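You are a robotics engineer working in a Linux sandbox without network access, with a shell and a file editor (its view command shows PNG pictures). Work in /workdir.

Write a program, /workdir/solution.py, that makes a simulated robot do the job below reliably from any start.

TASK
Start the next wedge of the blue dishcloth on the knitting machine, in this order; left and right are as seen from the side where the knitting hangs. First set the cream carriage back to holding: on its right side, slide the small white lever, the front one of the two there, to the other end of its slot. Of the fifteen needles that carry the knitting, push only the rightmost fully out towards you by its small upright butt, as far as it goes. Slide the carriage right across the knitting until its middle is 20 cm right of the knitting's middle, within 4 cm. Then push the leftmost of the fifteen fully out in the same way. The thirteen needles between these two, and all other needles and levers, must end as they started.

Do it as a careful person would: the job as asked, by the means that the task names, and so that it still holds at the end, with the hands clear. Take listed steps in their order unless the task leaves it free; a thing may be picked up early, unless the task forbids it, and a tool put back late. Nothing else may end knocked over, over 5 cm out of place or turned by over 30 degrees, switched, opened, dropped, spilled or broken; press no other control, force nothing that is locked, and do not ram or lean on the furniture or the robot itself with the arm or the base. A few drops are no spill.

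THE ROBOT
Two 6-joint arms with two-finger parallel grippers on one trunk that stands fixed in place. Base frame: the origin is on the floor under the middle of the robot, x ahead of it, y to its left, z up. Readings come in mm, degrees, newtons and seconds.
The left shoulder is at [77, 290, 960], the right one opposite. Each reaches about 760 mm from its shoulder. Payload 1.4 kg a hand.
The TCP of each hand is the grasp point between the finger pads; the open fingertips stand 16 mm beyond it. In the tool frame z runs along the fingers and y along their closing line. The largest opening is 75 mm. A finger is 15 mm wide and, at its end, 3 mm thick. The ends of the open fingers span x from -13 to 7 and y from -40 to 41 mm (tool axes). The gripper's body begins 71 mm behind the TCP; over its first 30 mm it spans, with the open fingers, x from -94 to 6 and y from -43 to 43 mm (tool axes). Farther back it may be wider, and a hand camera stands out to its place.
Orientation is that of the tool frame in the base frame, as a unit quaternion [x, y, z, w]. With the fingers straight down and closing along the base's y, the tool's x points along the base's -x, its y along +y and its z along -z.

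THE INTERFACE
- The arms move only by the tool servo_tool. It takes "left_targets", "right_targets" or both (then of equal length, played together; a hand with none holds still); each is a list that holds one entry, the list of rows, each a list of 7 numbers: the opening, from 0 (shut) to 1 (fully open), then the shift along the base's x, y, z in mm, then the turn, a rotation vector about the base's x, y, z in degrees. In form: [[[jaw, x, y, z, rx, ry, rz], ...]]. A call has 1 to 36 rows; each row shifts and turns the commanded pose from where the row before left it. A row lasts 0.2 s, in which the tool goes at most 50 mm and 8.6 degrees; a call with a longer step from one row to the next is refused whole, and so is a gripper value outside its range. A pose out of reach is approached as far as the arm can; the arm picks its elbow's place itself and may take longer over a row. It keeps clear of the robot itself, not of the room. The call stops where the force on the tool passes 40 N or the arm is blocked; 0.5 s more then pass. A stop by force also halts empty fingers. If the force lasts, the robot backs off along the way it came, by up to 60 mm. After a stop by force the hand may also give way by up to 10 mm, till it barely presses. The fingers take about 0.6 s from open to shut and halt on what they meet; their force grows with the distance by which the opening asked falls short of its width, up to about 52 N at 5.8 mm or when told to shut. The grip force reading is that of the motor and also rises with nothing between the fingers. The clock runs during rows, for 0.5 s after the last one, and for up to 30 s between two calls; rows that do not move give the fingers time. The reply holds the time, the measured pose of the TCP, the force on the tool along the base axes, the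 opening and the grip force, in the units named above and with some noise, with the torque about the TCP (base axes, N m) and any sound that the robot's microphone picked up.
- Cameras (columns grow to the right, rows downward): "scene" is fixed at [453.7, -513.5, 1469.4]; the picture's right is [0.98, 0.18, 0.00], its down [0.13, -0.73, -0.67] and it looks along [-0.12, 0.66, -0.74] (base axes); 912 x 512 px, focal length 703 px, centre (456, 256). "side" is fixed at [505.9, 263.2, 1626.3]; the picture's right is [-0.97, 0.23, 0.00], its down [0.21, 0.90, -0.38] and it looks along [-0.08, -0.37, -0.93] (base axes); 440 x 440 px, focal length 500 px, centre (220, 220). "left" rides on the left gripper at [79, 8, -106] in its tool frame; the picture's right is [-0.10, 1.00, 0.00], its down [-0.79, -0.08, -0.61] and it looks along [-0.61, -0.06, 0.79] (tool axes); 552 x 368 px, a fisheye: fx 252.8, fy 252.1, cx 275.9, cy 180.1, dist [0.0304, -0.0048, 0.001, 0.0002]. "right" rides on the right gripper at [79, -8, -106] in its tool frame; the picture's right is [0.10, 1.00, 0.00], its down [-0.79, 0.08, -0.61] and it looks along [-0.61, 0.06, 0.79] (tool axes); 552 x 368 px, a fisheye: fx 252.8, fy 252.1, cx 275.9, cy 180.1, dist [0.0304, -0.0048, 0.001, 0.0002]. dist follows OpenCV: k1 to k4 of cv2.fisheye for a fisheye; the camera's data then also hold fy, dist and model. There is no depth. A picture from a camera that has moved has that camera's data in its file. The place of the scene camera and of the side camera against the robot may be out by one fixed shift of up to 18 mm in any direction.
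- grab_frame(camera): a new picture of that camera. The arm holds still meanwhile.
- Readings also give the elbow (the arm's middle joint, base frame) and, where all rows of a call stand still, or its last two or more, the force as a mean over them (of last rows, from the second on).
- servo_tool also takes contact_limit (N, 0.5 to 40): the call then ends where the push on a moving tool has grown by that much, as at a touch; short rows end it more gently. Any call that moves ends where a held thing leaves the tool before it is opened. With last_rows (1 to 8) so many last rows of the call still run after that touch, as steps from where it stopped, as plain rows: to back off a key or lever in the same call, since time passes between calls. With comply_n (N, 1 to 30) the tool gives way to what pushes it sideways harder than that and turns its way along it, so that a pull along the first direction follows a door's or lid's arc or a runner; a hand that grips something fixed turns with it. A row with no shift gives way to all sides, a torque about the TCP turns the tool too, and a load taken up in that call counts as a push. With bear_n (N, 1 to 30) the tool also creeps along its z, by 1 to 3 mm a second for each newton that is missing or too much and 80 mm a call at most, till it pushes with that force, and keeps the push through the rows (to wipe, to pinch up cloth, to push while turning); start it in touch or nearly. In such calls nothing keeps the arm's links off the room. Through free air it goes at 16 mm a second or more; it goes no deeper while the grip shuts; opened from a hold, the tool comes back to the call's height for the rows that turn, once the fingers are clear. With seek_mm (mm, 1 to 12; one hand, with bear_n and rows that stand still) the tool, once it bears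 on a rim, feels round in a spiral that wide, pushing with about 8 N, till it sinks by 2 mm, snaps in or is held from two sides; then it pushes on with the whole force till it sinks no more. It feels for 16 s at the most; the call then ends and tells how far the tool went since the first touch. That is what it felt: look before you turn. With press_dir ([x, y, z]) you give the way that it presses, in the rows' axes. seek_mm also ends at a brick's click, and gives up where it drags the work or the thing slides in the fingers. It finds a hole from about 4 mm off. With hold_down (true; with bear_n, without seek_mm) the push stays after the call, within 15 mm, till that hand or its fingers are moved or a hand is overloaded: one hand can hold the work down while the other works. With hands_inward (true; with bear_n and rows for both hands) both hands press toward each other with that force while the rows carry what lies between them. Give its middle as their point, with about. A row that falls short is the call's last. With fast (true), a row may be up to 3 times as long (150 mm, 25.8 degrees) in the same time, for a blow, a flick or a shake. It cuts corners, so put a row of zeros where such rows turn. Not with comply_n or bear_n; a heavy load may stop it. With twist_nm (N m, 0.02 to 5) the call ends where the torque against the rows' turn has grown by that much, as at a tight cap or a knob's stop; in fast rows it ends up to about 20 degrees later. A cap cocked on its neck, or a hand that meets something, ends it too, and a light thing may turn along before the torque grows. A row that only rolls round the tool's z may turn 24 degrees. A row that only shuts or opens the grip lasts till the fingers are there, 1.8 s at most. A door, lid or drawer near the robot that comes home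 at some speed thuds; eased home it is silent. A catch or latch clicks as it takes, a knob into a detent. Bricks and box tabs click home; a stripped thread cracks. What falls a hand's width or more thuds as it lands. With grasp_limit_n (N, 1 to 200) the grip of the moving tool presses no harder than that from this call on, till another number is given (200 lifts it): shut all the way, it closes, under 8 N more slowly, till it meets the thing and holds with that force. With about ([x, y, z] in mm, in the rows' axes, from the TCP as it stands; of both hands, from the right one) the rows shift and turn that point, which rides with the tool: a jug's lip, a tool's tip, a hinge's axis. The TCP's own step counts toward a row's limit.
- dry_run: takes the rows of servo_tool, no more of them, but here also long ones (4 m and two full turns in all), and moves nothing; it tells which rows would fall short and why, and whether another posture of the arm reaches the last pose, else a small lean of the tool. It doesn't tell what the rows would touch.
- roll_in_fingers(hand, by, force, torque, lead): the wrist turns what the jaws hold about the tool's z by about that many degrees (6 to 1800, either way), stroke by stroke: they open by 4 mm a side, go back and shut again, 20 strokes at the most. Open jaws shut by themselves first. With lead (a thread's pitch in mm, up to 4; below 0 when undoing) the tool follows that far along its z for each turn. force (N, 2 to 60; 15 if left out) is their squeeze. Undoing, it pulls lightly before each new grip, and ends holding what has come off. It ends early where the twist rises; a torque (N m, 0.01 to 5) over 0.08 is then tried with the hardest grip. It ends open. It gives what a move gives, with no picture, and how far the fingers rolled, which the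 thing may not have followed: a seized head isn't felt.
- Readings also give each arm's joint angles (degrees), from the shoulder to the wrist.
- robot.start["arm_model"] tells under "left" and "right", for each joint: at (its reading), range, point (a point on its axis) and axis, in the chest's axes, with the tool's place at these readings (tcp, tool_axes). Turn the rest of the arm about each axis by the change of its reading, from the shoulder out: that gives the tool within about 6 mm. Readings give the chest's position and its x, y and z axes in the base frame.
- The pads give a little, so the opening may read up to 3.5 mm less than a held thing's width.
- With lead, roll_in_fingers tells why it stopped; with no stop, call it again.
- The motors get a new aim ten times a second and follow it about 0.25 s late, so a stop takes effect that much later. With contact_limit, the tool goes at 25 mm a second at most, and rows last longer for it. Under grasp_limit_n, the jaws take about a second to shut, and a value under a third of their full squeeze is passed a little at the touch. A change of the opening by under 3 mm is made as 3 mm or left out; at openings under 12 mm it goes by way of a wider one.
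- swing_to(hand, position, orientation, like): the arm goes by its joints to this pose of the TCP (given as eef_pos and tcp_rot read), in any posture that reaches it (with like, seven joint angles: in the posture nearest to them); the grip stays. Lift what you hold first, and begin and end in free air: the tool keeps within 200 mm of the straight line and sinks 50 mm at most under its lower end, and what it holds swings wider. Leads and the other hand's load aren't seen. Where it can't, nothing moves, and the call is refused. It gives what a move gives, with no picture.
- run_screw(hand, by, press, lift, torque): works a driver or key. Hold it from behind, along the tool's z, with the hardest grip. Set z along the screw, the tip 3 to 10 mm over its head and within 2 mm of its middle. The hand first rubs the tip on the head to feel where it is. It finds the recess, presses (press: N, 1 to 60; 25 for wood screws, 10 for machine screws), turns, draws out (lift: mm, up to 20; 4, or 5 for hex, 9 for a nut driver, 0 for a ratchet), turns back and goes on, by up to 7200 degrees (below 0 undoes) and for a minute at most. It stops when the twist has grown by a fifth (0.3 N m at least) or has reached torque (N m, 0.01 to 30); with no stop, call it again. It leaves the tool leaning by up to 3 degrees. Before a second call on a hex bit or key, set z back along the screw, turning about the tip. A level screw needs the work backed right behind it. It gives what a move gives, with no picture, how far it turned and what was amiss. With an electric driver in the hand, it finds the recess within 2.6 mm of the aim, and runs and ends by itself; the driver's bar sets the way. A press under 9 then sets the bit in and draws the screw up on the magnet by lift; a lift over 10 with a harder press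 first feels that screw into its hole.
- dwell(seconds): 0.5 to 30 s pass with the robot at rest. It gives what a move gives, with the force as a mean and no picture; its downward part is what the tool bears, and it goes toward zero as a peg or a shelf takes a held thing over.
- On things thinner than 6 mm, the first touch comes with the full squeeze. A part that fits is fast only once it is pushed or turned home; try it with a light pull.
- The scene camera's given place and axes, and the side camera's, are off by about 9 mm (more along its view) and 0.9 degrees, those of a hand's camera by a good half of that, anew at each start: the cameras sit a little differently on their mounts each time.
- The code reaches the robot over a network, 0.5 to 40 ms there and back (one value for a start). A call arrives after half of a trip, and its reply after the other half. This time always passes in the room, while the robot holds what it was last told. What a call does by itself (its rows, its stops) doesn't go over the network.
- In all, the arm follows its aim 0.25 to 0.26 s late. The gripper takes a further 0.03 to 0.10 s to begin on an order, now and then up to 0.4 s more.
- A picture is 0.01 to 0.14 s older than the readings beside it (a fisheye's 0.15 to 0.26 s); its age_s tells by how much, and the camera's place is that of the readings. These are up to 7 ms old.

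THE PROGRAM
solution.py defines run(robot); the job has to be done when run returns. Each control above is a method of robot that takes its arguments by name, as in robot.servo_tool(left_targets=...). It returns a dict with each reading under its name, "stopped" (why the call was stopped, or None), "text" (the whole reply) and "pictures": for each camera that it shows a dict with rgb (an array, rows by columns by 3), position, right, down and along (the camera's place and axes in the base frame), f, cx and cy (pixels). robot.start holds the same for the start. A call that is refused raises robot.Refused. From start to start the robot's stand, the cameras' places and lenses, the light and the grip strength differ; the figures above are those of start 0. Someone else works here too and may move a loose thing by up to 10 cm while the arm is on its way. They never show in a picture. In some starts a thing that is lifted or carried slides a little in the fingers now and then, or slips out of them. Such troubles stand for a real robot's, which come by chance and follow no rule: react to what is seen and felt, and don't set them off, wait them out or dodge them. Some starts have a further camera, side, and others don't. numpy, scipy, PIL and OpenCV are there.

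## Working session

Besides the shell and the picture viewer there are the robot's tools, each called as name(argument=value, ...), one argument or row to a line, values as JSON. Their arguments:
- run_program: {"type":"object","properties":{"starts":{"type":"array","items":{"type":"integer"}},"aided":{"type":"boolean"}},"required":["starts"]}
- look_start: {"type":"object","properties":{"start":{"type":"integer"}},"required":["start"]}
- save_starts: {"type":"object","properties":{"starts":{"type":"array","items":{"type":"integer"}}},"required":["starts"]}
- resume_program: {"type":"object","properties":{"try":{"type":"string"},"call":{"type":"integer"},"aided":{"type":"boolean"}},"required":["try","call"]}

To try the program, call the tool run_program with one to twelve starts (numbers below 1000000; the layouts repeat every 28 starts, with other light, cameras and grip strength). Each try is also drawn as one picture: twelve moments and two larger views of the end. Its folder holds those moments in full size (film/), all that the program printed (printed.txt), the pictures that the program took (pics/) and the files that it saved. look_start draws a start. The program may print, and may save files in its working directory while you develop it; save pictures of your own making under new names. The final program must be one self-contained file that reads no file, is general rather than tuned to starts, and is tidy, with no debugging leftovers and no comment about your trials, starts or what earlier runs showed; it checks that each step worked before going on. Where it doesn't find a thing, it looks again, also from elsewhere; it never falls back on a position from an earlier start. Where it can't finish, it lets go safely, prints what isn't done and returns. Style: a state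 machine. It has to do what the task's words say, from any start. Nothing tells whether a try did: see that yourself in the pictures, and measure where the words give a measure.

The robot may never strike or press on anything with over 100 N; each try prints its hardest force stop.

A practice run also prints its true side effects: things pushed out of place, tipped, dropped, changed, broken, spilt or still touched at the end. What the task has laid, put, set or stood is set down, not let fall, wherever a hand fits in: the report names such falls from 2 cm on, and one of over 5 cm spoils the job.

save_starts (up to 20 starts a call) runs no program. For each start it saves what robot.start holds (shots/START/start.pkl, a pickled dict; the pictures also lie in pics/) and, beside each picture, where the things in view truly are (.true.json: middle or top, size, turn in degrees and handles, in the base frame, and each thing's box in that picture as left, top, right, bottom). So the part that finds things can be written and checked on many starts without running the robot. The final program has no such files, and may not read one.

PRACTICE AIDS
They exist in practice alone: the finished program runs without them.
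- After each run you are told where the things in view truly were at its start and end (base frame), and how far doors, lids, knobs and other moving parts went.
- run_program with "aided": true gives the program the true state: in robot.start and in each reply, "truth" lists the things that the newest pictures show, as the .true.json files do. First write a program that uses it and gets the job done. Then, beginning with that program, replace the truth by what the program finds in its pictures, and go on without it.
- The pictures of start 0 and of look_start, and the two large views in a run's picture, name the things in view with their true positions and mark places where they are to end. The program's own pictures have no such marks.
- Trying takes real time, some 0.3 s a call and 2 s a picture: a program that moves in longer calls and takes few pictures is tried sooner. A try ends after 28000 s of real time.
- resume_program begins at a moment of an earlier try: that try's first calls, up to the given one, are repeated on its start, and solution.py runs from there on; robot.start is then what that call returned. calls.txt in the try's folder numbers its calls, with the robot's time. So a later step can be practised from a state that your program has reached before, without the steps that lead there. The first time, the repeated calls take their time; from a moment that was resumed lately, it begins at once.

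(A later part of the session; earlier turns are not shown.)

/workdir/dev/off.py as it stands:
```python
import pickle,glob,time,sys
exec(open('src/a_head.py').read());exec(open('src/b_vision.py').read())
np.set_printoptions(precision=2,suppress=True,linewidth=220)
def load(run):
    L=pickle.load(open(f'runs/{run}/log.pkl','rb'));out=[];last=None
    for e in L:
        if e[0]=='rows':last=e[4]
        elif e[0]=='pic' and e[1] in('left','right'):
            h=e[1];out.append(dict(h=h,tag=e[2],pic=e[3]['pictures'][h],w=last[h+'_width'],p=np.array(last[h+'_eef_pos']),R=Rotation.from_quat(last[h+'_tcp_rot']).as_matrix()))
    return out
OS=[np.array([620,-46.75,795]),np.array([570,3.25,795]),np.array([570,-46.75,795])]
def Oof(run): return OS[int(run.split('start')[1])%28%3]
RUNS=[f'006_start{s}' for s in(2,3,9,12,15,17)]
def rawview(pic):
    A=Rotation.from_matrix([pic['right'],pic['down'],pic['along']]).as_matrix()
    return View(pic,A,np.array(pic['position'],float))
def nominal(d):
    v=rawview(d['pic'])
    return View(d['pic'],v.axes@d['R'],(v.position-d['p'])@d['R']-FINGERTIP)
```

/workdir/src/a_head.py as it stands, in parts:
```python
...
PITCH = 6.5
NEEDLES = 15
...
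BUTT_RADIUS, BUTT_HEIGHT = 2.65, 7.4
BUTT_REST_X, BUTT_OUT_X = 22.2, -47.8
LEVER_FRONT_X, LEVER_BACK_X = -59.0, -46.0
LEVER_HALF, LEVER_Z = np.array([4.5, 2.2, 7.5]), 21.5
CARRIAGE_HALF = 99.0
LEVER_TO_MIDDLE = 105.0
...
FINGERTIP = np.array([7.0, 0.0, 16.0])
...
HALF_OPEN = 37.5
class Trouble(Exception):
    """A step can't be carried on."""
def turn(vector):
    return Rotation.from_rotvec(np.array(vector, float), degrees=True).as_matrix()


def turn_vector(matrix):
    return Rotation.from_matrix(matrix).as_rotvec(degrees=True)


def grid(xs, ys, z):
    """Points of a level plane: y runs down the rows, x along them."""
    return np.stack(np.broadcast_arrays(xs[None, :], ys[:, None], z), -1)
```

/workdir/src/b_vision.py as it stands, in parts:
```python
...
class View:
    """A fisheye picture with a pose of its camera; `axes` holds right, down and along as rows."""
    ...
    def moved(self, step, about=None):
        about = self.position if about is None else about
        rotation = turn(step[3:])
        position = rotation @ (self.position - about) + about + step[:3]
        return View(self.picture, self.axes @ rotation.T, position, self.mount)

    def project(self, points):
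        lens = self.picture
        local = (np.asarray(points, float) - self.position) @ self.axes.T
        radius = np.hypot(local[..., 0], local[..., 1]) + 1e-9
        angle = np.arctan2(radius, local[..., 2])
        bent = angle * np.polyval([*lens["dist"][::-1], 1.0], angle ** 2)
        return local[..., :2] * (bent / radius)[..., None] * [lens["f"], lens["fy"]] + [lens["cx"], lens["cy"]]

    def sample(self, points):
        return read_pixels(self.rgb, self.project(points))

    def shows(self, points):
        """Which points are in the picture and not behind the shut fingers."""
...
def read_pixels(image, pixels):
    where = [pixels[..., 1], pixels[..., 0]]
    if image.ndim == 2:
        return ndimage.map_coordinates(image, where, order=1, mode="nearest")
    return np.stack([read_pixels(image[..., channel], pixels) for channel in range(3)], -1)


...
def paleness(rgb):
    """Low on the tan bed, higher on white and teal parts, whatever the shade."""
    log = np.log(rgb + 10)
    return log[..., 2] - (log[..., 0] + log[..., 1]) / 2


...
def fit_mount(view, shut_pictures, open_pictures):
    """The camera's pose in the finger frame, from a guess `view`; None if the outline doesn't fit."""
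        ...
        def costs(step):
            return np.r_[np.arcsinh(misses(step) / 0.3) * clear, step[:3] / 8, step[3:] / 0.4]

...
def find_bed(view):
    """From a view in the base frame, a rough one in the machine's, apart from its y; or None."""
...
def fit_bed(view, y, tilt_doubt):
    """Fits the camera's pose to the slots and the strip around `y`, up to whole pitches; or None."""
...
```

```bash
cd /workdir; cat > src/c_things.py <<'E'
def butt_map(view, slots):
    """How much each place along each slot looks like a butt; NaN where it is hidden."""
    xs = np.arange(-60, 13.01, 0.5)

    def looks(asides):
        lines = np.stack([grid(xs, slots * PITCH + aside, BUTT_HEIGHT / 2) for aside in asides])
        rgb = ndimage.uniform_filter1d(view.sample(lines).mean(0), 9, axis=1)
        shown = ndimage.minimum_filter1d(view.shows(lines).all(0), 9, axis=1)
        return np.where(shown, [paleness(rgb), 0.6 * np.log(rgb[..., 2] + 10)], np.nan)

    here, bed = looks((-0.9, 0.0, 0.9))[..., 20:-20], looks((-2.2, 0.0, 2.2))
    bed[..., xs < -49] = np.nan
    return xs[20:-20], np.fmin(here - bed[..., :-40], here - bed[..., 40:]).min(0)


def count_slots(view, costs):
    """Shifts a fitted view by whole pitches so that the forward butts stand in slots 0 to 14.

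    `costs` tells how unlikely each shift is. Returns the view and the lead over the next best shift.
    """
    slots = np.arange(-max(costs), NEEDLES - min(costs))
    xs, butts = butt_map(view, slots)
    evidence = np.clip((np.nan_to_num(butts).max(1) - 0.1) / 0.05, -1, 1)
    evidence[np.isnan(butts[:, xs == 0][:, 0]) & (evidence < 0)] = 0
    scores = sorted((evidence[(slots + shift >= 0) & (slots + shift < NEEDLES)].sum() - cost, shift)
                    for shift, cost in costs.items())
    (second, _), (best, shift) = scores[-2:]
    return view.moved([0, shift * PITCH, 0, 0, 0, 0]), best - second if best > 4 else 0.0


def butt_places(view, slots):
    """The x of each slot's forward butt, by the far edge of its top; NaN where none is seen."""
    xs, butts = butt_map(view, np.asarray(slots))
    places = []
    for slot, row in zip(slots, np.nan_to_num(butts)):
        behind = xs[row.argmax()] + np.arange(-1.5, 8.01, 0.25)
        lines = grid(behind, slot * PITCH + np.array([-0.8, 0.0, 0.8]), BUTT_HEIGHT)
        rgb = view.sample(lines).mean(0)
        fall = -ndimage.gaussian_filter1d(paleness(rgb) + np.log(rgb[:, 2] + 10), 3, order=1, mode="nearest")
        seen = row.max() > 0.07 and view.shows(lines).all()
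        places.append(behind[fall.argmax()] - BUTT_RADIUS if seen else np.nan)
    return np.array(places)


def find_lever(view, y_from, y_to, outward):
    """The middle of the white hold lever on the carriage's side that faces `outward` in y; or None."""
    places = grid(np.arange(LEVER_FRONT_X - 6, LEVER_BACK_X + 6.1, 0.5), np.arange(y_from, y_to, 0.5), LEVER_Z)
    body = np.array([[x, 0, z] for x in (-0.6, 0, 0.6) for z in (-0.7, -0.35, 0, 0.35, 0.7)]) * LEVER_HALF
    spots = places[..., None, :] + body
    blue = ndimage.gaussian_filter(view.rgb[..., 2], 0.6)

    def level(points):
        return np.log(read_pixels(blue, view.project(points)) + 20)

    inside = level(spots)
    bed_side, carriage_side = (level(spots + [0, aside * outward, 0]).mean(-1) for aside in (7, -6))
    below = level(spots[..., ::5, :] + [-4, 0, -7]).mean(-1)
    beyond = level(spots[..., 4::5, :] + [6, 0, 5]).mean(-1)
    score = inside.mean(-1) - inside.std(-1) - (2 * bed_side + carriage_side + below + beyond) / 5
    score[~view.shows(spots).all(-1) | ~view.shows(places + [0, 7 * outward, 0])] = 0
    best = np.unravel_index(score.argmax(), score.shape)
    view.score = score
    return places[best] if score[best] > 0.33 else None


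E
sed -i 's/^LEVER_HALF, LEVER_Z = .*/LEVER_HALF, LEVER_Z = np.array([4.5, 2.2, 7.5]), 24.0/' src/a_head.py
cat > dev/t3.py <<'E'
exec(open('dev/off.py').read());exec(open('src/c_things.py').read())
OUT=pickle.load(open('dev/t1.pkl','rb'))
np.set_printoptions(linewidth=250,precision=1)
ims=[]
for r in RUNS:
    D=load(r)
    for i in range(11):
        if OUT[r,i] is None:continue
        v=View(D[i]['pic'],*OUT[r,i])
        if i<6:
            w,sure=count_slots(v,{s:0 for s in range(-5,6)})
            xs,b=butt_map(w,np.arange(-4,3))
            print(r,i,round((w.position[1]-v.position[1])/6.5),round(sure,2),(np.nan_to_num(b).max(1)*100).astype(int),butt_places(w,np.arange(-1,13)) if i in(4,) else '',end=' ')
        if i>=5:
            L=find_lever(v,100,260,-1) if i<8 else find_lever(v,330,430,1);sc=v.score;b=np.unravel_index(sc.argmax(),sc.shape);s2=sc.copy();s2[max(0,b[0]-10):b[0]+10]=0
            print(i,L,sc.max().round(2),s2.max().round(2),end='')
        if i not in(5,6,7,8,9):print()
E
python dev/t3.py
```

```text
006_start2 0 1 1.53 [-4 -4 -6 -5 22 22 25]  
006_start2 1 0 1.0 [-6 -8 -4  0 25 24 25]  
006_start2 2 0 1.0 [ 0 -2 -7 -6 24 26 25]  
006_start2 3 0 1.0 [ 0 -3 -5 -9 21 26 29]  
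006_start2 4 0 1.0 [ 1  0 -2 -5 23 24 22] [ nan -0.1 -0.1  0.1  0.1  0.1  0.1  0.1  0.1  0.1  0.1 -0.1 -0.1 -0.1] 
006_start2 5 0 1.0 [0 0 0 0 5 5 2]  5 [-60.  170.5  24. ] 0.6 0.246 [-58.5 170.5  24. ] 0.73 0.237 [-58.5 169.   24. ] 0.87 0.228 [-47.  370.5  24. ] 0.77 0.359 [-47.5 370.5  24. ] 0.76 0.3610 [-48.5 371.   24. ] 0.72 0.34
006_start3 1 -1 1.0 [-10 -10  -6  -4  28  29  28]  
006_start3 2 -1 1.0 [ -9 -11  -7  -7  22  27  28]  
006_start3 3 -1 1.0 [-10 -13 -12 -13  27  30  29]  
006_start3 4 -1 1.0 [  0  -4  -9 -13  23  25  26] [ nan  0.1  0.1  0.4  0.4  0.4  0.1  0.1  0.1  0.1 -0.1  nan  nan  nan] 
006_start3 5 -1 1.0 [0 0 0 0 4 2 2]  5 [-59. 177.  24.] 0.54 0.266 [-60.  176.5  24. ] 0.82 0.257 [-59.5 176.5  24. ] 0.89 0.258 [-48.  376.5  24. ] 0.87 0.489 [-49.5 371.   24. ] 0.89 0.4410 [-51. 378.  24.] 0.82 0.49
006_start9 0 0 1.38 [ 2  2  3  0 11 14 16]  
006_start9 1 -1 1.0 [-6 -5 -4 -4 21 25 25]  
006_start9 2 -1 1.0 [-4 -1  0 -6 25 26 28]  
006_start9 3 -1 1.0 [-3 -4 -2 -4 24 26 25]  
006_start9 4 -1 1.0 [-3 -4 -6 -6 17 23 24] [ nan  0.1  0.4  0.1  0.1  0.1  0.1  0.1  0.4  0.1 -0.1 -0.1  nan  nan] 
006_start9 5 -2 1.0 [ 0  0  0  0  0  0 25]  5 [-59. 183.  24.] 0.52 0.216 [-58.  183.5  24. ] 0.63 0.187 [-58. 183.  24.] 0.7 0.198 [-48. 383.  24.] 0.89 0.519 [-49.5 385.   24. ] 0.83 0.510 [-47.  382.5  24. ] 0.73 0.5
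006_start12 0 -2 1.69 [-4 -7 -3 -2 23 22 23]  
006_start12 2 -3 1.0 [-12 -11  -9  -7  27  35  36]  
006_start12 3 -3 1.0 [-14 -14 -11  -6  32  37  38]  
006_start12 4 -3 1.0 [ -9 -11 -14 -15  27  33  34] [ nan  0.1  0.1  0.1  0.1  0.1  0.1 -0.1 -0.1 -0.1  nan  nan  nan  nan] 
006_start12 5 -3 1.0 [0 0 0 0 7 5 0]  5 [-61. 189.  24.] 0.5 0.286 [-59.5 190.5  24. ] 0.69 0.297 [-59.5 190.   24. ] 0.85 0.38 [-48.5 390.   24. ] 0.87 0.459 [-48.5 383.5  24. ] 0.85 0.3610 [-49. 384.  24.] 0.83 0.38
006_start15 0 -2 1.8 [-3 -4 -6 -6 18 21 23]  
006_start15 1 -1 1.0 [-13 -12  -8  -5  21  22  23]  
006_start15 2 -1 1.0 [ -6  -9  -7 -10  27  27  21]  
006_start15 3 -1 1.0 [ -8 -12 -13 -16  26  24  20]  
006_start15 4 -1 1.0 [ 3  1 -2 -5 22 23 19] [ nan  0.1  0.1  0.4  0.4  0.4  0.1  0.1  0.1 -0.1 -0.1 -0.1  nan  nan] 
006_start15 5 -1 1.0 [0 0 0 0 9 3 2]  5 [-58.5 177.   24. ] 0.51 0.286 [-62.  173.5  24. ] 0.59 0.457 [-60. 175.  24.] 0.74 0.279 [-45.5 389.   24. ] 0.76 0.4110 [-46.  389.5  24. ] 0.84 0.4
006_start17 0 -2 1.0 [ 2  0 -1 -1 24 25 27]  
006_start17 1 -1 1.0 [-5 -4 -5 -6 29 28 31]  
006_start17 2 -1 1.0 [-2 -3 -2 -5 23 25 29]  
006_start17 3 -1 1.0 [-3 -4 -5 -6 27 29 29]  
006_start17 4 -1 1.0 [ 0  0 -2 -3 29 30 32] [nan 0.4 0.4 0.4 0.4 0.4 0.6 0.4 0.4 0.1 0.1 0.1 nan nan] 
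006_start17 5 -1 1.0 [ 0  0  0  2 26 29 29]  5 [-60.5 176.5  24. ] 0.61 0.236 [-60.  176.5  24. ] 0.88 0.27 [-59.5 176.   24. ] 0.88 0.28 [-49.  390.5  24. ] 0.78 0.439 [-49.5 384.   24. ] 0.86 0.410 [-49.5 383.5  24. ] 0.87 0.39
```

```bash
cd /workdir; sed -i 's/max(1) - 0.1) \/ 0.05/max(1) - 0.08) \/ 0.05/; s/score\[best\] > 0.33/score[best] > 0.4/; /view.score = score/d' src/c_things.py
cat > src/d_arm.py <<'E'
# ------------------------------------------------------------------------------------------- moving

def attitude(forward, leftward, roll):
    """Fingers down, rolled about their length, then tipped to point forward and to the left."""
    return turn([leftward, 0, 0]) @ turn([0, -forward, 0]) @ turn([0, 0, roll]) @ np.diag([-1.0, 1.0, -1.0])


class Chain:
    """The kinematics of one arm, for the joints that can turn."""

    def __init__(self, start, side):
        model = start["arm_model"][side]
        chest, origin = np.array(start["chest axes"]).T, np.array(start["chest position"])
        self.used = [index for index, (low, high) in enumerate(model["range"]) if high > low]
        self.zero, self.limits = np.array(model["at"])[self.used], np.array(model["range"])[self.used]
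        self.points = np.array(model["point"])[self.used] @ chest.T + origin
        axes = np.array(model["axis"])[self.used] @ chest.T
        self.axes = axes / np.linalg.norm(axes, axis=1)[:, None]
        self.tcp = chest @ model["tcp"] + origin
        self.tool = Rotation.from_matrix(chest @ np.array(model["tool_axes"]).T).as_matrix()

    def forward(self, joints):
        """The TCP's position and rotation, and a point and the axis of each joint."""
        rotation, shift, points, axes = np.eye(3), np.zeros(3), [], []
        for point, axis, angle in zip(self.points, self.axes, np.radians(joints - self.zero)):
            points.append(rotation @ point + shift)
            axes.append(rotation @ axis)
            rotation = rotation @ cv2.Rodrigues(axis * angle)[0]
            shift = points[-1] - rotation @ point
        return rotation @ self.tcp + shift, rotation @ self.tool, np.array(points), np.array(axes)

    def inverse(self, position, rotation, joints):
        """The joint angles for a pose; near a joint's limit the rotation gives way."""
        low, high = self.limits[:, 0] + 2.5, self.limits[:, 1] - 2.5
        for _ in range(40):
            tcp, tool, points, axes = self.forward(joints)
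            error = np.r_[position - tcp, 60 * cv2.Rodrigues(rotation @ tool.T)[0].ravel()]
            jacobian = np.vstack([np.cross(axes, tcp - points).T, 60 * axes.T])
            push = jacobian.T @ error
            jacobian[:, ((joints <= low) & (push < 0)) | ((joints >= high) & (push > 0))] = 0
            step = np.degrees(np.linalg.solve(jacobian.T @ jacobian + 9 * np.eye(len(joints)), jacobian.T @ error))
            joints = np.clip(joints + step / max(1, abs(step).max() / 15), low, high)
            if abs(step).max() < 0.002:
                break
        return joints


class Arm:
    """One arm with its hand camera. Poses are those of the fingertip, in the machine frame.

    The joints stick, so each is commanded ahead by the lead it was last seen to need in that direction.
    What the readings get wrong is taken from the pictures, as an offset and a twist.
    """

    FRICTION = np.array([0.27, 1.0, 0.5, 0.35, 0.45, 0.4])

    def __init__(self, robot, side):
        self.robot, self.side = robot, side
        self.chain = Chain(robot.start, side)
        self.offset, self.twist = np.zeros(3), np.eye(3)
        self.mount, self.view = None, None
        self.jaw = min(1.0, robot.start[side + "_width"] / (2 * HALF_OPEN))
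        self.leads = np.array([-self.FRICTION, self.FRICTION])
        self.note(robot.start)
        self.aim = self.joints

    def note(self, reply):
        self.reply = reply
        self.tcp = np.array(reply[self.side + "_eef_pos"])
        self.tool = Rotation.from_quat(reply[self.side + "_tcp_rot"]).as_matrix()
        self.joints = self.chain.inverse(self.tcp, self.tool, np.array(reply[self.side + "_joint angles"])[self.chain.used])

    @property
    def tip(self):
        return self.tcp + self.tool @ FINGERTIP + self.offset

    @property
    def rotation(self):
        return self.twist @ self.tool

    @property
    def shut(self):
        return self.reply[self.side + "_width"] < 3

    def play(self, aims):
        """Commands these joint angles, a row each, and lets the arm settle. False if it was stopped."""
        for first in range(0, len(aims), 34):
            part = aims[first:first + 34]
            poses = [self.chain.forward(aim)[:2] for aim in [self.aim, *part, part[-1], part[-1]]]
            rows = [[self.jaw, *(b[0] - a[0]), *turn_vector(b[1] @ a[1].T)] for a, b in zip(poses, poses[1:])]
            self.note(self.robot.servo_tool(**{self.side + "_targets": [np.array(rows).tolist()]}))
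            self.aim = part[-1]
            if self.reply["stopped"]:
                self.aim = self.joints
                return False
        return True

    def move(self, tip, rotation=None, stride=20.0, loaded=False):
        """Goes straight to a pose, `stride` mm a row. Leads are learnt unless the hand is `loaded`."""
        tool = self.tool if rotation is None else self.twist.T @ rotation
        shift = np.asarray(tip, float) - self.offset - tool @ FINGERTIP - self.tcp
        swing = turn_vector(tool @ self.tool.T)
        count = int(max(np.linalg.norm(shift) / stride, np.linalg.norm(swing) / 4.5)) + 1
        joints, lead, aims = self.joints, self.aim - self.joints, []
        for share in np.arange(1, count + 1) / count:
            before, joints = joints, self.chain.inverse(self.tcp + share * shift, turn(share * swing) @ self.tool, joints)
            moving, rising = abs(joints - before) > 0.04 / count, joints > before
            lead = np.where(moving, np.where(rising, self.leads[1], self.leads[0]), lead)
            aims += [joints + lead] if aims else [before + lead, joints + lead]
        if np.linalg.norm(self.chain.forward(joints)[0] - self.tcp - shift) > 3:
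            raise Trouble(f"the {self.side} hand can't reach its place")
        if not self.play(aims):
            raise Trouble(f"the {self.side} hand was stopped: {self.reply['stopped']}")
        if not loaded:
            columns = np.flatnonzero(moving)
            self.leads[rising[columns].astype(int), columns] = np.clip(self.aim - self.joints, -2.5, 2.5)[columns]

    def set_jaw(self, jaw):
        self.jaw = jaw
        self.play([self.aim] * 3)

    def snap(self):
        """A new picture, with the camera's pose as far as it is known."""
        picture = self.robot.grab_frame(camera=self.side)["pictures"][self.side]
        if self.mount is None:
            axes = Rotation.from_matrix([picture["right"], picture["down"], picture["along"]]).as_matrix()
            self.mount = axes @ self.tool, (np.array(picture["position"]) - self.tcp) @ self.tool - FINGERTIP
        axes, position = self.mount
        mask = self.mount if self.shut else None
        return View(picture, axes @ self.rotation.T, self.tip + self.rotation @ position, mask)

    def trust(self, view):
        """Corrects the readings by a view whose pose is known."""
        axes, position = self.mount
        rotation = view.axes.T @ axes
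        self.offset = self.offset + view.position - rotation @ position - self.tip
        self.twist, self.view = rotation @ self.tool.T, view

    def look(self, tilt_doubt=1.0):
        """Takes a picture and places the hand by the bed in it, to the nearest pitch. None if that fails."""
        view = self.snap()
        fitted = fit_bed(view, self.tip[1], tilt_doubt)
        if fitted is None:
            self.view = view
            return None
        before = self.tip[1]
        self.trust(fitted)
        self.trust(fitted.moved([0, PITCH * round((before - self.tip[1]) / PITCH), 0, 0, 0, 0]))
        self.drift = self.tip[1] - before
        return self.view


E
cat > src/e_job.py <<'E'
# ------------------------------------------------------------------------------------------ the job

UPRIGHT = attitude(10, 0, 0)
AT_NEEDLE = {"right": attitude(22, 9, -75), "left": attitude(22, -9, 75)}
AT_LEVER = attitude(35, 34, -48)
AT_CARRIAGE = attitude(28, -42, 30)
KNITTING_MIDDLE = (NEEDLES - 1) * PITCH / 2
CARRIAGE_GOAL = KNITTING_MIDDLE - 200


class Job:
    def __init__(self, robot):
        self.robot = robot
        self.left, self.right = Arm(robot, "left"), Arm(robot, "right")
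        self.lever = None

    def sight(self, arm, doubt, tilt_doubt=1.0):
        """Places the hand by the bed and by the row of butts; y may have been `doubt` mm off."""
        if arm.look(tilt_doubt) is None:
            return False
        reach = int(3 * doubt / PITCH) + 1
        costs = {shift: 0.5 * ((arm.drift + shift * PITCH) / doubt) ** 2 for shift in range(-reach, reach + 1)}
        view, lead = count_slots(arm.view, costs)
        arm.trust(view)
        return lead > 0.5

    def calibrate(self, arm, rotation, places):
        """Finds the fingertip in the hand's camera, from pictures against changing backgrounds."""
        pictures = {0.0: [], 1.0: []}
        for jaw in (1.0, 0.0, 1.0, 0.0):
            arm.set_jaw(jaw)
            for place in places:
                arm.move(place, rotation)
                arm.look(3.0)
                pictures[jaw].append(arm.view.picture)
            places = places[::-1]
            mount = None if jaw else fit_mount(View(arm.view.picture, *arm.mount), pictures[0.0], pictures[1.0])
            if mount is not None:
                arm.mount = mount
                arm.trust(arm.view)
                return
        raise Trouble(f"the {arm.side} camera doesn't make out its fingers")

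    def survey(self):
        arm = self.right
        self.left.move([260, 400, 1000], UPRIGHT)
        for place in ([400, -70, 930], [400, -170, 950], [360, 10, 980], [330, -70, 1000]):
            arm.move(place, AT_NEEDLE["right"])
            rough = find_bed(arm.snap())
            view = rough and fit_bed(rough, rough.position[1] - 30, 5.0)
            if view:
                view, lead = count_slots(view, dict.fromkeys(range(-50, 51), 0.0))
                if lead > 0.5:
                    arm.trust(view)
                    self.calibrate(arm, AT_NEEDLE["right"], [[-38, -25, 62], [-28, -10, 52]])
                    return self.set_lever
        raise Trouble("the knitting machine was not found")

    def see_lever(self, arm, outward, near, reach):
        """Looks for a hold lever within `reach` mm of y = `near`."""
        arm.look()
        return find_lever(arm.view, near - reach, near + reach, outward)

    def set_lever(self):
        arm = self.right
        if not self.sight(arm, 8.0):
            raise Trouble("the row of butts was not found")
        arm.move([-60, 0, 75], AT_NEEDLE["right"])
        for y in (100, 60, 140):
            arm.move([-75, y, 72], AT_LEVER)
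            lever = self.see_lever(arm, -1, y + 80, 70)
            if lever is not None:
                break
        else:
            raise Trouble("the hold lever was not found")
        for attempt in range(4):
            arm.move([-75, lever[1] - 38, 50], AT_LEVER)
            seen = self.see_lever(arm, -1, lever[1], 12)
            log('lever', seen)
            if seen is None:
                continue
            lever = self.lever = seen
            if lever[0] > LEVER_BACK_X - 3.5 and attempt:
                arm.move([-75, lever[1] - 80, 72], AT_LEVER)
                return self.push_right_needle
            for place in ([-20, -16, 4], [-16, -5, 1], [-13, 1.5, 1], [-8, 1.5, 1]):
                arm.move([lever[0], lever[1], LEVER_Z] + np.array(place), AT_LEVER, stride=6)
                arm.look()
                log('  lv', find_lever(arm.view, lever[1] - 8, lever[1] + 8, -1))
            for x in (-58, -52, -46, -42):
                arm.move([x, lever[1] + 1.5, LEVER_Z + 1], AT_LEVER, stride=3, loaded=True)
                arm.look()
                log('  lv', find_lever(arm.view, lever[1] - 8, lever[1] + 8, -1))
            arm.move(arm.tip + [-10, -10, 2], AT_LEVER, stride=6, loaded=True)
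        raise Trouble("the hold lever didn't go over")

    def push_needle(self, arm, slot, inward):
        rotation, row = AT_NEEDLE[arm.side], np.arange(NEEDLES)

        def go(x, y, z, **how):
            arm.move([x, slot * PITCH + inward * y, z], rotation, **how)

        go(-30, -10, 55)
        if not self.sight(arm, 10.0, 3.0):
            raise Trouble("the row of butts was not found")
        for attempt in range(4):
            go(-5, -12, 30)
            self.sight(arm, 3.0)
            places = butt_places(arm.view, row)
            log('butts', places)
            if places[slot] < BUTT_OUT_X + 1.5:
                go(-30, -10, 60)
                return
            for place in ((3, -11, 12), (4, -11, 3), (10.5, -10, 2), (10.5, -3.5, 2), (10.5, 0.8, 2)):
                go(*place, stride=4)
                self.sight(arm, 2.5)
            for x in (7, 3.5, 0, -4, -10, -20, -32, -40, -46):
                go(x, 1.0 if x > -8 else 3.0, 2, stride=3, loaded=True)
                self.sight(arm, 2.5)
                log('butts', butt_places(arm.view, row)[::inward][:4])
            arm.move(arm.tip + [6, 0, 22], rotation, stride=6, loaded=True)
            break
        go(-30, -12, 40)
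        self.sight(arm, 3.0)
        log('butts', butt_places(arm.view, row))
        go(-30, -10, 60)

    def push_right_needle(self):
        self.push_needle(self.right, 0, 1)
        self.right.move([-200, -60, 130], AT_NEEDLE["right"])
        self.right.move([-290, -230, 190], UPRIGHT)
        return self.slide_carriage

    def slide_carriage(self):
        arm = self.left
        arm.offset = self.right.offset.copy()
        face = self.lever[1] + LEVER_TO_MIDDLE + CARRIAGE_HALF
        arm.move([-190, face + 80, 150], AT_CARRIAGE)
        arm.move([-110, face + 70, 100], AT_CARRIAGE)
        arm.look(5.0)
        self.calibrate(arm, AT_CARRIAGE, [[-100, face + 65, 80], [-85, face + 50, 62]])
        arm.move([-85, face + 45, 50], AT_CARRIAGE)
        lever = self.see_lever(arm, 1, face + 4, 30)
        log('left lever', lever)
        face = lever[1] - LEVER_TO_MIDDLE + CARRIAGE_HALF
        arm.move([-110, face + 25, 24], AT_CARRIAGE)
        arm.move([-110, face + 10, 21], AT_CARRIAGE, stride=6)
        for y in np.linspace(face, CARRIAGE_GOAL + CARRIAGE_HALF, 9):
            arm.move([-110, y, 21], AT_CARRIAGE, stride=8, loaded=True)
        y = arm.tip[1]
        arm.move([-110, y + 25, 26], AT_CARRIAGE, stride=8)
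        arm.move([-85, y + 45, 50], AT_CARRIAGE)
        log('left lever', self.see_lever(arm, 1, y, 40))
        arm.move([-70, y + 80, 70], AT_CARRIAGE)
        return self.push_left_needle

    def push_left_needle(self):
        self.push_needle(self.left, NEEDLES - 1, -1)
        self.left.move([-220, 180, 130], AT_NEEDLE["left"])
        return None


def run(robot):
    job = Job(robot)
    state = job.survey
    try:
        while state:
            state = state()
    except (Trouble, robot.Refused) as trouble:
        print("Not done:", trouble)
E
cat > src/z_debug.py <<'E'


# ---- development only
import pickle, traceback
np.set_printoptions(precision=1, suppress=True, linewidth=220)
LOG=[];LINES=[]
def log(*a): LINES.append(' '.join(str(x) for x in a))
_move,_look,_sight,_run=Arm.move,Arm.look,Job.sight,run
def _m(s,tip,rotation=None,**kw):
    try:_move(s,tip,rotation,**kw)
    finally: log(f'#{CALLS[0]}',s.side[0],'to',np.array(tip,float),'miss',s.tip-tip,'F',np.array(s.reply.get(s.side+'_mean force',s.reply[s.side+'_wrist_force'])).round().astype(int),'lag',(100*(s.aim-s.joints)).round().astype(int),'L' if kw.get('loaded') else '')
def _l(s,*a,**kw):
    b=s.tip;v=_look(s,*a,**kw)
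    log('      look',None if v is None else s.tip,'jump',s.tip-b,'twist',turn_vector(s.twist))
    LOG.append(dict(call=CALLS[0],side=s.side,ok=v is not None,pic=s.view.picture,axes=s.view.axes,position=s.view.position,mount=s.mount,mask=s.view.mount,tip=s.tip,rot=s.rotation))
    return v
def _s(s,arm,*a,**kw):
    r=_sight(s,arm,*a,**kw);d=arm.tip[1]-LOG[-1]['tip'][1]
    LOG[-1].update(position=arm.view.position,tip=arm.tip)
    if not r or abs(d)>1: log('      sight',r,round(d,1))
    return r
Arm.move,Arm.look,Job.sight=_m,_l,_s
CALLS=[0]
class _R:
    def __init__(s,r): s.r=r;s.start=r.start;s.Refused=r.Refused
    def __getattr__(s,n):
        def f(**kw):
            CALLS[0]+=1;return getattr(s.r,n)(**kw)
        return f
def run(robot):
    try:_run(_R(robot))
    except Exception: log(traceback.format_exc());print(traceback.format_exc())
    pickle.dump(LOG,open('looks.pkl','wb'));open('log.txt','w').write('\n'.join(LINES)+'\n')
E
cat > mk.sh <<'E'
cd /workdir; cat src/a_head.py src/b_vision.py src/c_things.py src/d_arm.py src/e_job.py > solution.py
if [ "$1" != final ]; then cat src/z_debug.py >> solution.py; fi
python -m py_compile solution.py
E
sh mk.sh
```

```text
(no output)
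```

run_program(
  starts=[0],
)

```text
start 0: the program ran to its end; ended at 177 s after 124 calls; force stops 0; side effects: needle L18 is still touched; picture: runs/007_start0/film.png
truly, at the start (base frame, mm): right hold lever middle [574.0, 147.0, 805.0], slid to 13.0 (shut 0.0, open 13.0); first left needle middle [583.0, -47.0, 795.0], slid to 22.2 (shut 0.0, open 70.0); carriage middle [544.0, 226.0, 813.0], slid to -276.0 (shut -440.0, open 440.0); stitch dial middle [551.0, 226.0, 834.0], turned to 120.0 degrees (shut 0.0, open 240.0); knitting middle [507.0, -2.0, 756.0], its own corners [[499.0, 25.0, 718.0], [508.0, -53.0, 745.0], [508.0, -50.0, 781.0], [508.0, 46.0, 781.0]], 20% lying open; carriage handle middle [587.0, 226.0, 861.0], turned to 0.0 degrees (shut 0.0, open 80.0); cast-on comb middle [506.0, -30.0, 720.0], turned -90.0 degrees; fourth left needle middle [583.0, -27.0, 795.0], slid to 22.2 (shut 0.0, open 70.0); seventh left needle middle [583.0, -8.0, 795.0], slid to 22.2 (shut 0.0, open 70.0); ninth right needle middle [606.0, -105.0, 795.0], slid to 0.0 (shut 0.0, open 70.0); eighth right needle middle [606.0, -99.0, 795.0], slid to 0.0 (shut 0.0, open 70.0); tenth right needle middle [606.0, -112.0, 795.0], slid to 0.0 (shut 0.0, open 70.0); seventh right needle middle [606.0, -92.0, 795.0], slid to 0.0 (shut 0.0, open 70.0); eleventh right needle middle [606.0, -118.0, 795.0], slid to 0.0 (shut 0.0, open 70.0); sixth right needle middle [606.0, -86.0, 795.0], slid to 0.0 (shut 0.0, open 70.0); twelfth right needle middle [606.0, -125.0, 795.0], slid to 0.0 (shut 0.0, open 70.0)
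truly, at the end (base frame, mm): right hold lever middle [587.0, -252.0, 805.0], slid to 0.0 (shut 0.0, open 13.0); first left needle middle [583.0, -47.0, 795.0], slid to 22.1 (shut 0.0, open 70.0); carriage middle [544.0, -174.0, 813.0], slid to 123.5 (shut -440.0, open 440.0); fifteenth left needle middle [583.0, 44.0, 795.0], slid to 22.1 (shut 0.0, open 70.0); eighteenth left needle middle [606.0, 64.0, 795.0], slid to -0.0 (shut 0.0, open 70.0); seventeenth left needle middle [606.0, 57.0, 795.0], slid to 0.0 (shut 0.0, open 70.0); sixteenth left needle middle [606.0, 51.0, 795.0], slid to 0.0 (shut 0.0, open 70.0); fourteenth left needle middle [583.0, 38.0, 795.0], slid to 22.1 (shut 0.0, open 70.0); thirteenth left needle middle [583.0, 31.0, 795.0], slid to 22.2 (shut 0.0, open 70.0); twelfth left needle middle [583.0, 25.0, 795.0], slid to 22.2 (shut 0.0, open 70.0); eleventh left needle middle [583.0, 18.0, 795.0], slid to 22.1 (shut 0.0, open 70.0); tenth left needle middle [583.0, 12.0, 795.0], slid to 22.1 (shut 0.0, open 70.0); ninth left needle middle [583.0, 5.0, 795.0], slid to 22.1 (shut 0.0, open 70.0); eighth left needle middle [583.0, -1.0, 795.0], slid to 22.1 (shut 0.0, open 70.0); seventh left needle middle [583.0, -8.0, 795.0], slid to 22.1 (shut 0.0, open 70.0); sixth left needle middle [583.0, -14.0, 795.0], slid to 22.2 (shut 0.0, open 70.0)
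truly, parts that move: right hold lever slides from 0 (shut) to 13 (open) mm: 13 at the start, -0 to 13 on the way, 0 at the end; first left needle slides from 0 (shut) to 70 (open) mm: 22.2 at the start, 22.1 to 43.9 on the way, 22.1 at the end; carriage slides from -440 (shut) to 440 (open) mm: -276 at the start, -276.2 to 123.5 on the way, 123.5 at the end; stitch dial turns from 0 (shut) to 240 (open) degrees: 120 at the start, 120 to 120 on the way, 120 at the end; carriage handle turns from 0 (shut) to 80 (open) degrees: 0 at the start, 0 to 0 on the way, 0 at the end; fourth left needle slides from 0 (shut) to 70 (open) mm: 22.2 at the start, 22.2 to 22.2 on the way, 22.2 at the end; seventh left needle slides from 0 (shut) to 70 (open) mm: 22.2 at the start, 22.1 to 22.2 on the way, 22.1 at the end; ninth right needle slides from 0 (shut) to 70 (open) mm: 0 at the start, 0 to 0 on the way, 0 at the end
Not done: row 1 steps farther than a row can; nothing moved
```

```bash
cd /workdir; cat runs/007_start0/log.txt
```

```text
#1 l to [ 260.  400. 1000.] miss [-2.8 -0.3 -3.7] F [-3 -2 -2] lag [  -3   77 -119   30  -33   -2] 
#2 r to [400. -70. 930.] miss [0.6 0.1 2.7] F [3 2 1] lag [ 27 -67  58 -33  39  46] 
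#5 r to [-38. -25.  62.] miss [ 1.1 -1.4 -3.2] F [-8 -2 -1] lag [-20  53 -23  35 -76 -22] 
      look [-37.8 -29.4  58.1] jump [-0.9 -3.  -0.7] twist [-1.1  1.3  0.2]
#7 r to [-28. -10.  52.] miss [-0.1  0.3  0.8] F [-10  -4  -1] lag [22 51  4 -2 32 22] 
      look [-27.  -12.8  52.5] jump [ 1.1 -3.1 -0.3] twist [-1.3  1.2 -0. ]
#10 r to [-28. -10.  52.] miss [-2.   2.7 -0.8] F [4 1 0] lag [  2 -67  35 -19 -38 -20] 
      look [-30.   -7.4  50.6] jump [-0.  -0.2 -0.5] twist [-1.1  1.2 -0. ]
#12 r to [-38. -25.  62.] miss [-2.5  0.5 -2.8] F [9 4 0] lag [-28 -92  39 -65 -20 -15] 
      look [-42.1 -21.4  59. ] jump [-1.6  3.1 -0.2] twist [-1.1  1.   0.3]
      look [-47.1 -20.   66.3] jump [ 0.1 -0.1  0. ] twist [-1.1  0.7 -0.5]
      sight True 6.5
#15 r to [-60.   0.  75.] miss [ 2.9 -0.3  1. ] F [6 1 0] lag [  15 -120   98  -61   31   32] 
#16 r to [-75. 100.  72.] miss [-1.1  0.3 -2.9] F [1 1 2] lag [  5  25 107 -91 -42 -23] 
      look [-74.3 102.3  67.5] jump [ 1.8  2.  -1.6] twist [-1.  1. -1.]
#18 r to [-75.  138.5  50. ] miss [ 1.5 -0.4  2. ] F [-7 -5  2] lag [ 17  35   6 -71  37  23] 
      look [-73.8 138.2  51.1] jump [-0.2  0.1 -0.8] twist [-1.1  0.9 -0.9]
lever [-60. 176.  24.]
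#20 r to [-80. 160.  28.] miss [-1.   0.1 -0.4] F [-5 -4  2] lag [  8  49 -48 -14  26   2] 
      look None jump [0. 0. 0.] twist [-1.1  0.9 -0.9]
  lv [-57.5 175.5  24. ]
#22 r to [-76. 171.  25.] miss [ 1.5 -0.   2.9] F [-6 -5  2] lag [ 26  67 -75  80  60  19] 
      look None jump [0. 0. 0.] twist [-1.1  0.9 -0.9]
  lv [-58.  176.5  24. ]
#24 r to [-73.  177.5  25. ] miss [ 0.6  0.5 -0.2] F [-7 -6  2] lag [21 42  1 -8 45  7] 
      look None jump [0. 0. 0.] twist [-1.1  0.9 -0.9]
  lv None
#26 r to [-68.  177.5  25. ] miss [-2.5 -1.3 -1.7] F [-8 -5  2] lag [-29  71 -64 -12 -34 -13] 
      look None jump [0. 0. 0.] twist [-1.1  0.9 -0.9]
  lv None
#28 r to [-58.  177.5  25. ] miss [-9.5 -1.1 -9.6] F [-7 -5  2] lag [ -49   54  -77 -227   38   18] L
      look None jump [0. 0. 0.] twist [-1.1  0.9 -0.9]
  lv [-53.5 174.   24. ]
#30 r to [-52.  177.5  25. ] miss [-10.1  -2.  -13.3] F [-8 -5  1] lag [ -55   28  -75 -255   81   41] L
      look None jump [0. 0. 0.] twist [-1.1  0.9 -0.9]
  lv [-49. 173.  24.]
#32 r to [-46.  177.5  25. ] miss [ -7.8  -3.  -12.2] F [-6 -3  1] lag [ -46   38  -95 -199   42   24] L
      look None jump [0. 0. 0.] twist [-1.1  0.9 -0.9]
  lv [-41.  172.5  24. ]
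#34 r to [-42.  177.5  25. ] miss [-10.8  -2.8 -12.9] F [-9 -5  2] lag [ -38   41  -80 -289   50   35] L
      look None jump [0. 0. 0.] twist [-1.1  0.9 -0.9]
  lv [-41. 173.  24.]
#36 r to [-62.8 164.7  14.1] miss [-1.2 -3.2 -5.4] F [ 7  5 -3] lag [ -28 -137   74  -45   21   12] L
#37 r to [-75. 138.  50.] miss [-0.  -3.6 -0.1] F [ 5  4 -2] lag [  7 -85  47   4  -9   2] 
      look [-77.  136.7  48.9] jump [-2.   2.3 -1. ] twist [-1.2  0.9 -0.7]
lever [-49.  175.5  24. ]
#39 r to [-75.   95.5  72. ] miss [-0.2  2.3 -1.7] F [ 4  3 -2] lag [ -17 -121   58   36  -21  -34] 
#40 r to [-30. -10.  55.] miss [ 0.7  0.1 -0.9] F [-9 -3  0] lag [-27  52 -46  45   9  27] 
      look [-28.7  -7.4  58.5] jump [0.6 2.5 4.4] twist [-1.1  0.9 -0.5]
      sight True -6.5
#42 r to [ -5. -12.  30.] miss [ 1.1 -0.6  3.4] F [-12  -3   0] lag [-16  49  36 -23 -14  -3] 
      look [ -4.  -13.   33.3] jump [-0.1 -0.4 -0.1] twist [-1.1  0.8 -0.4]
butts [0.4 0.4 0.4 0.4 0.6 0.4 0.4 0.4 0.4 0.1 0.1 nan nan nan nan]
#44 r to [  3. -11.  12.] miss [-2.6 -0.8 -1.3] F [-12  -4   1] lag [-13  74 -26 -24  21  24] 
      look [  0.6 -12.5  10.6] jump [ 0.2 -0.7 -0.1] twist [-1.1  0.8 -0.5]
#46 r to [  4. -11.   3.] miss [-1.4  1.3  1.8] F [-9 -3  2] lag [  0 101 -26 -70   4 -36] 
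      look [  3.6 -11.7   5.2] jump [ 1.  -2.   0.4] twist [-0.9  0.8 -0.6]
#48 r to [ 10.5 -10.    2. ] miss [-1.7 -2.4  3. ] F [-13  -4   3] lag [  5 164 -69 -79  20 -38] 
      look [  7.9 -10.3   5.2] jump [-1.   2.1  0.2] twist [-1.   0.8 -0.5]
#50 r to [10.5 -3.5  2. ] miss [-0.2 -2.9  3.4] F [-12  -5   3] lag [  30  153   51 -243   24   28] 
      look [11.4 -9.1  5.3] jump [ 1.1 -2.7 -0.1] twist [-0.9  0.7 -0.7]
#52 r to [10.5  0.8  2. ] miss [ 0.8 -8.9  2.7] F [-8 -6  6] lag [ 108  169  115 -222   17   52] 
      look [11.6 -8.9  5.1] jump [ 0.3 -0.9  0.4] twist [-1.   0.7 -0.8]
#54 r to [7. 1. 2.] miss [ 4.  10.3  5.6] F [ 8  2 -1] lag [  18 -133  136 -116  -58   11] L
      look [10.4 11.8  5.3] jump [-0.6  0.6 -2.3] twist [-1.1  0.8 -0.8]
butts [nan nan nan 0.4]
#56 r to [3.5 1.  2. ] miss [7.6 4.  3.9] F [ 7  3 -1] lag [  -7 -102    2   31  -17  -19] L
      look [9.6 1.9 5.8] jump [-1.4 -3.1 -0.1] twist [-1.1  0.8 -0.4]
      sight True 6.5
butts [nan nan 0.4 0.4]
#58 r to [0. 1. 2.] miss [6.8 4.7 3.5] F [-2  0 -2] lag [-15 -73 -75  85 -14   3] L
      look [6.8 6.  5.3] jump [-0.1  0.2 -0.2] twist [-1.1  0.9 -0.3]
butts [nan nan 0.4 0.4]
#60 r to [-4.  1.  2.] miss [8.  3.8 4.5] F [ 8  3 -2] lag [ -8 -69 -65  97   2 -42] L
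      look [4.4 3.9 6.8] jump [ 0.4 -0.9  0.2] twist [-1.1  0.9 -0.6]
butts [nan nan 0.4 0.4]
#62 r to [-10.   3.   2.] miss [ 9.  10.7  7.1] F [ 5  1 -1] lag [  41 -117   58   69  -17   10] L
      look [ 0.3 10.8  9.1] jump [ 1.3 -2.9 -0. ] twist [-1.1  0.8 -0.8]
      sight False -0.0
butts [nan nan 0.4 0.4]
#64 r to [-20.   3.   2.] miss [12.1  6.9 10.9] F [ 9  2 -1] lag [ 19 -72  34 103  14   7] L
      look [-8.  10.4 13.1] jump [-0.2  0.5  0.2] twist [-1.1  0.9 -0.8]
butts [ nan  nan -2.6  0.4]
#66 r to [-32.   3.   2.] miss [ 3.6 10.7  4. ] F [ 8  3 -1] lag [ 21 -91 -20  49  10 -26] L
      look [-28.4  13.7   5.9] jump [-0.  -0.  -0.1] twist [-1.   1.  -0.7]
butts [-5.9 -3.4 -2.6  0.4]
#68 r to [-40.   3.   2.] miss [9.9 6.2 5.6] F [ 7  3 -2] lag [ -15 -135   75   32   22    8] L
      look [-31.5  12.1   7.6] jump [-1.4  2.8  0. ] twist [-0.9  1.1 -0.4]
butts [-5.7 -3.4 -2.6  0.4]
#70 r to [-46.   3.   2.] miss [8.1 4.7 4.5] F [ 7  3 -1] lag [ -12 -111   19   46    8  -25] L
      look [-38.    7.7   6.6] jump [-0.2 -0.   0.1] twist [-1.   0.9 -0.4]
butts [-6.2 -3.1 -2.6  0.6]
#72 r to [-32.    7.7  28.6] miss [ -0.3   2.3 -17.4] F [-5 -2  0] lag [-21  46 -78 110 -27  -8] L
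#73 r to [-30. -12.  40.] miss [ 3.6  3.5 -2.2] F [ 0  1 -2] lag [ -26 -113  -18   43  -46  -28] 
      look [-26.   -8.1  38.2] jump [0.4 0.3 0.4] twist [-1.2  1.  -0.5]
butts [-6.2 -3.6 -2.6  0.4  0.4  0.4  0.1  0.1  0.1  0.1  0.1  0.1  0.1  nan  nan]
#75 r to [-30. -10.  60.] miss [-1.1  0.1 -1. ] F [-1  0 -2] lag [ -30  -67 -136  125  -44  -23] 
#76 r to [-200.  -60.  130.] miss [-7.7  5.8 -2.5] F [4 1 1] lag [-19 -60  36  44  -7 -58] 
#77 r to [-290. -230.  190.] miss [3.  1.1 3. ] F [ 0  1 -2] lag [ -24  -29 -101   84   27  -44] 
#78 l to [-190.   459.5  150. ] miss [1.6 0.9 0.9] F [-3 -4 -1] lag [-13  67 -64 -40 -49  55] 
#79 l to [-110.   449.5  100. ] miss [1.6 0.4 3.4] F [-7 -6  0] lag [  19   38   71 -146   41   64] 
      look [-110.7  448.2  101.7] jump [-2.3 -1.6 -1.6] twist [ 1.2 -2.2 -0.2]
#82 l to [-100.   444.5   80. ] miss [ 0.2  1.  -2.1] F [-6 -4  0] lag [ 31  20  51 -98  53  81] 
      look [-100.3  445.3   77.9] jump [-0.5 -0.3  0. ] twist [ 1.3 -2.2 -0.1]
#84 l to [-85.  429.5  62. ] miss [1.8 0.9 4. ] F [0 1 2] lag [ 39  87   2 -10  86  65] 
      look [-82.9 429.8  66.2] jump [ 0.3 -0.6  0.1] twist [ 1.4 -2.4 -0.1]
#87 l to [-85.  429.5  62. ] miss [-0.2 -0.7  0.5] F [-2 -2  1] lag [-15 129 -73  93 -39 -39] 
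      look [-85.2 427.3  62.6] jump [ 0.  -1.5  0.1] twist [ 1.2 -2.3 -0.3]
#89 l to [-100.   444.5   80. ] miss [ 0.1 -1.2  1.2] F [ 1  0 -2] lag [ -22 -129   -9   17  -15  -43] 
      look [-99.7 443.   80.4] jump [ 0.2 -0.3 -0.8] twist [ 1.2 -2.2 -0.4]
#91 l to [-85.  424.5  50. ] miss [-4.1 -2.8 -7.7] F [-4 -2  2] lag [ 24  68 -11 -29  54  46] 
      look [-89.7 423.4  42.9] jump [-0.6  1.8  0.6] twist [ 1.1 -2.9  0.6]
left lever [-50.5 365.5  24. ]
#93 l to [-110.   384.5   24. ] miss [3.8 0.2 5.1] F [ 6  5 -2] lag [  9 -84  31 -14  54  22] 
#94 l to [-110.   369.5   21. ] miss [ 0.4  0.7 -0.7] F [ 2  2 -1] lag [ 12 -76   9  26  26 -21] 
#95 l to [-110.   359.5   21. ] miss [-0.6  1.  -1.1] F [ 5  4 -2] lag [  23 -105   48  -31   19   12] L
#96 l to [-110.   307.6   21. ] miss [ 6.6 13.2 -1.2] F [ 6  6 -2] lag [ 118  -89   83   85 -109   36] L
#97 l to [-110.   255.8   21. ] miss [ 8.7 13.4 -0.8] F [ 5  5 -2] lag [ 113  -67   63  100 -166   27] L
#98 l to [-110.   203.9   21. ] miss [ 9.9 14.2  0. ] F [ 1  4 -1] lag [ 132  -57   57   74 -165   45] L
#99 l to [-110.  152.   21.] miss [13.3 23.3 -2. ] F [-4  6  3] lag [ 229   91   27   19 -239   62] L
#100 l to [-110.   100.1   21. ] miss [19.6 34.7 -4.9] F [-6 11  4] lag [ 316  117   -8  -23 -416   81] L
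#101 l to [-110.    48.2   21. ] miss [23.2 31.5 -7.8] F [-4  9  3] lag [ 270   57   38  -33 -512   86] L
#102 l to [-110.    -3.6   21. ] miss [11.9 14.6 -5.4] F [-5  6  3] lag [ 130   55  -33   49 -260   12] L
#103 l to [-110.   -55.5   21. ] miss [11.3 16.3 -5. ] F [-6  7  2] lag [ 137   94  -58  -28 -211   33] L
#104 l to [-110.   -14.2   26. ] miss [ 0.  -0.5 -4. ] F [ 6 -3 -3] lag [ -26 -144   57    7  -11  -36] 
#105 l to [-85.    5.8  50. ] miss [ 0.5 -0.2  0.3] F [-2  0 -2] lag [ -27 -146   -5   34  -12  -17] 
      look [-86.2   4.3  54.2] jump [-1.7 -1.2  3.8] twist [-0.9 -2.6 -0. ]
left lever [-47.  -30.2  24. ]
#107 l to [-70.   40.8  70. ] miss [0.2 0.3 0.8] F [ 1 -1 -3] lag [ -17 -129  -50  100    8  -38] 
#108 l to [-30. 101.  55.] miss [-2.7  0.9 -2.1] F [-4  0  0] lag [ -9  40 -19  23  53  40] 
      look [-28.3 104.7  52.8] jump [ 4.4  2.9 -0.1] twist [-0.9 -2.8 -0.1]
#110 l to [ -5. 103.  30.] miss [-1.5  1.1 -0.4] F [-10   3   0] lag [ -7  58 -48  -4  44  23] 
      look [ -7.3 104.7  29.4] jump [-0.8  0.7 -0.2] twist [-0.8 -2.7 -0.2]
butts [nan nan nan 0.4 0.4 0.4 0.6 0.6 0.6 0.9 0.6 0.6 0.6 0.4 0.4]
#112 l to [  3. 102.  12.] miss [-0.4 -0.6 -0.2] F [-9  3  1] lag [-17   5  66 -92  -6 -44] 
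      look [  2.  101.9  12. ] jump [-0.6  0.5  0.2] twist [-0.9 -2.8 -0.1]
#114 l to [  4. 102.   3.] miss [-1.8  0.6  2.9] F [-4  1  2] lag [-14 112 -91  39   3 -61] 
      look [  2.7 102.7   5.5] jump [ 0.6  0.  -0.3] twist [-0.8 -2.8 -0.2]
#116 l to [ 10.5 101.    2. ] miss [-0.3 -0.1  0.4] F [-9  3  4] lag [ -2 115  60 -87  50 -24] 
      look [  9.7 100.8   4.8] jump [-0.5 -0.   2.4] twist [-0.9 -3.  -0.1]
#118 l to [10.5 94.5  2. ] miss [-0.5  3.2 -2.4] F [-1  2  3] lag [  41  277 -316  103   61   50] 
      look [13.7 99.8  4.7] jump [3.6 2.1 5.1] twist [-1.2 -3.5  0.2]
#120 l to [10.5 90.2  2. ] miss [8.6 6.8 9.7] F [-3  4  6] lag [ 100  519 -619  290  -25   34] 
      look [13.8 99.7  4.6] jump [-5.2  2.7 -7.1] twist [-0.9 -2.8  0.2]
#122 l to [ 7. 90.  2.] miss [7.3 8.6 2.9] F [-2  4  5] lag [  144   739 -1197   680  -125    13] L
      look [13.9 99.6  4.4] jump [-0.4  0.9 -0.5] twist [-0.8 -2.8  0.4]
butts [0.4 0.4 0.4 0.4]
#124 l to [ 3.5 90.   2. ] miss [10.4  9.6  2.4] F [-2  4  5] lag [  144   739 -1197   680  -125    13] L
```

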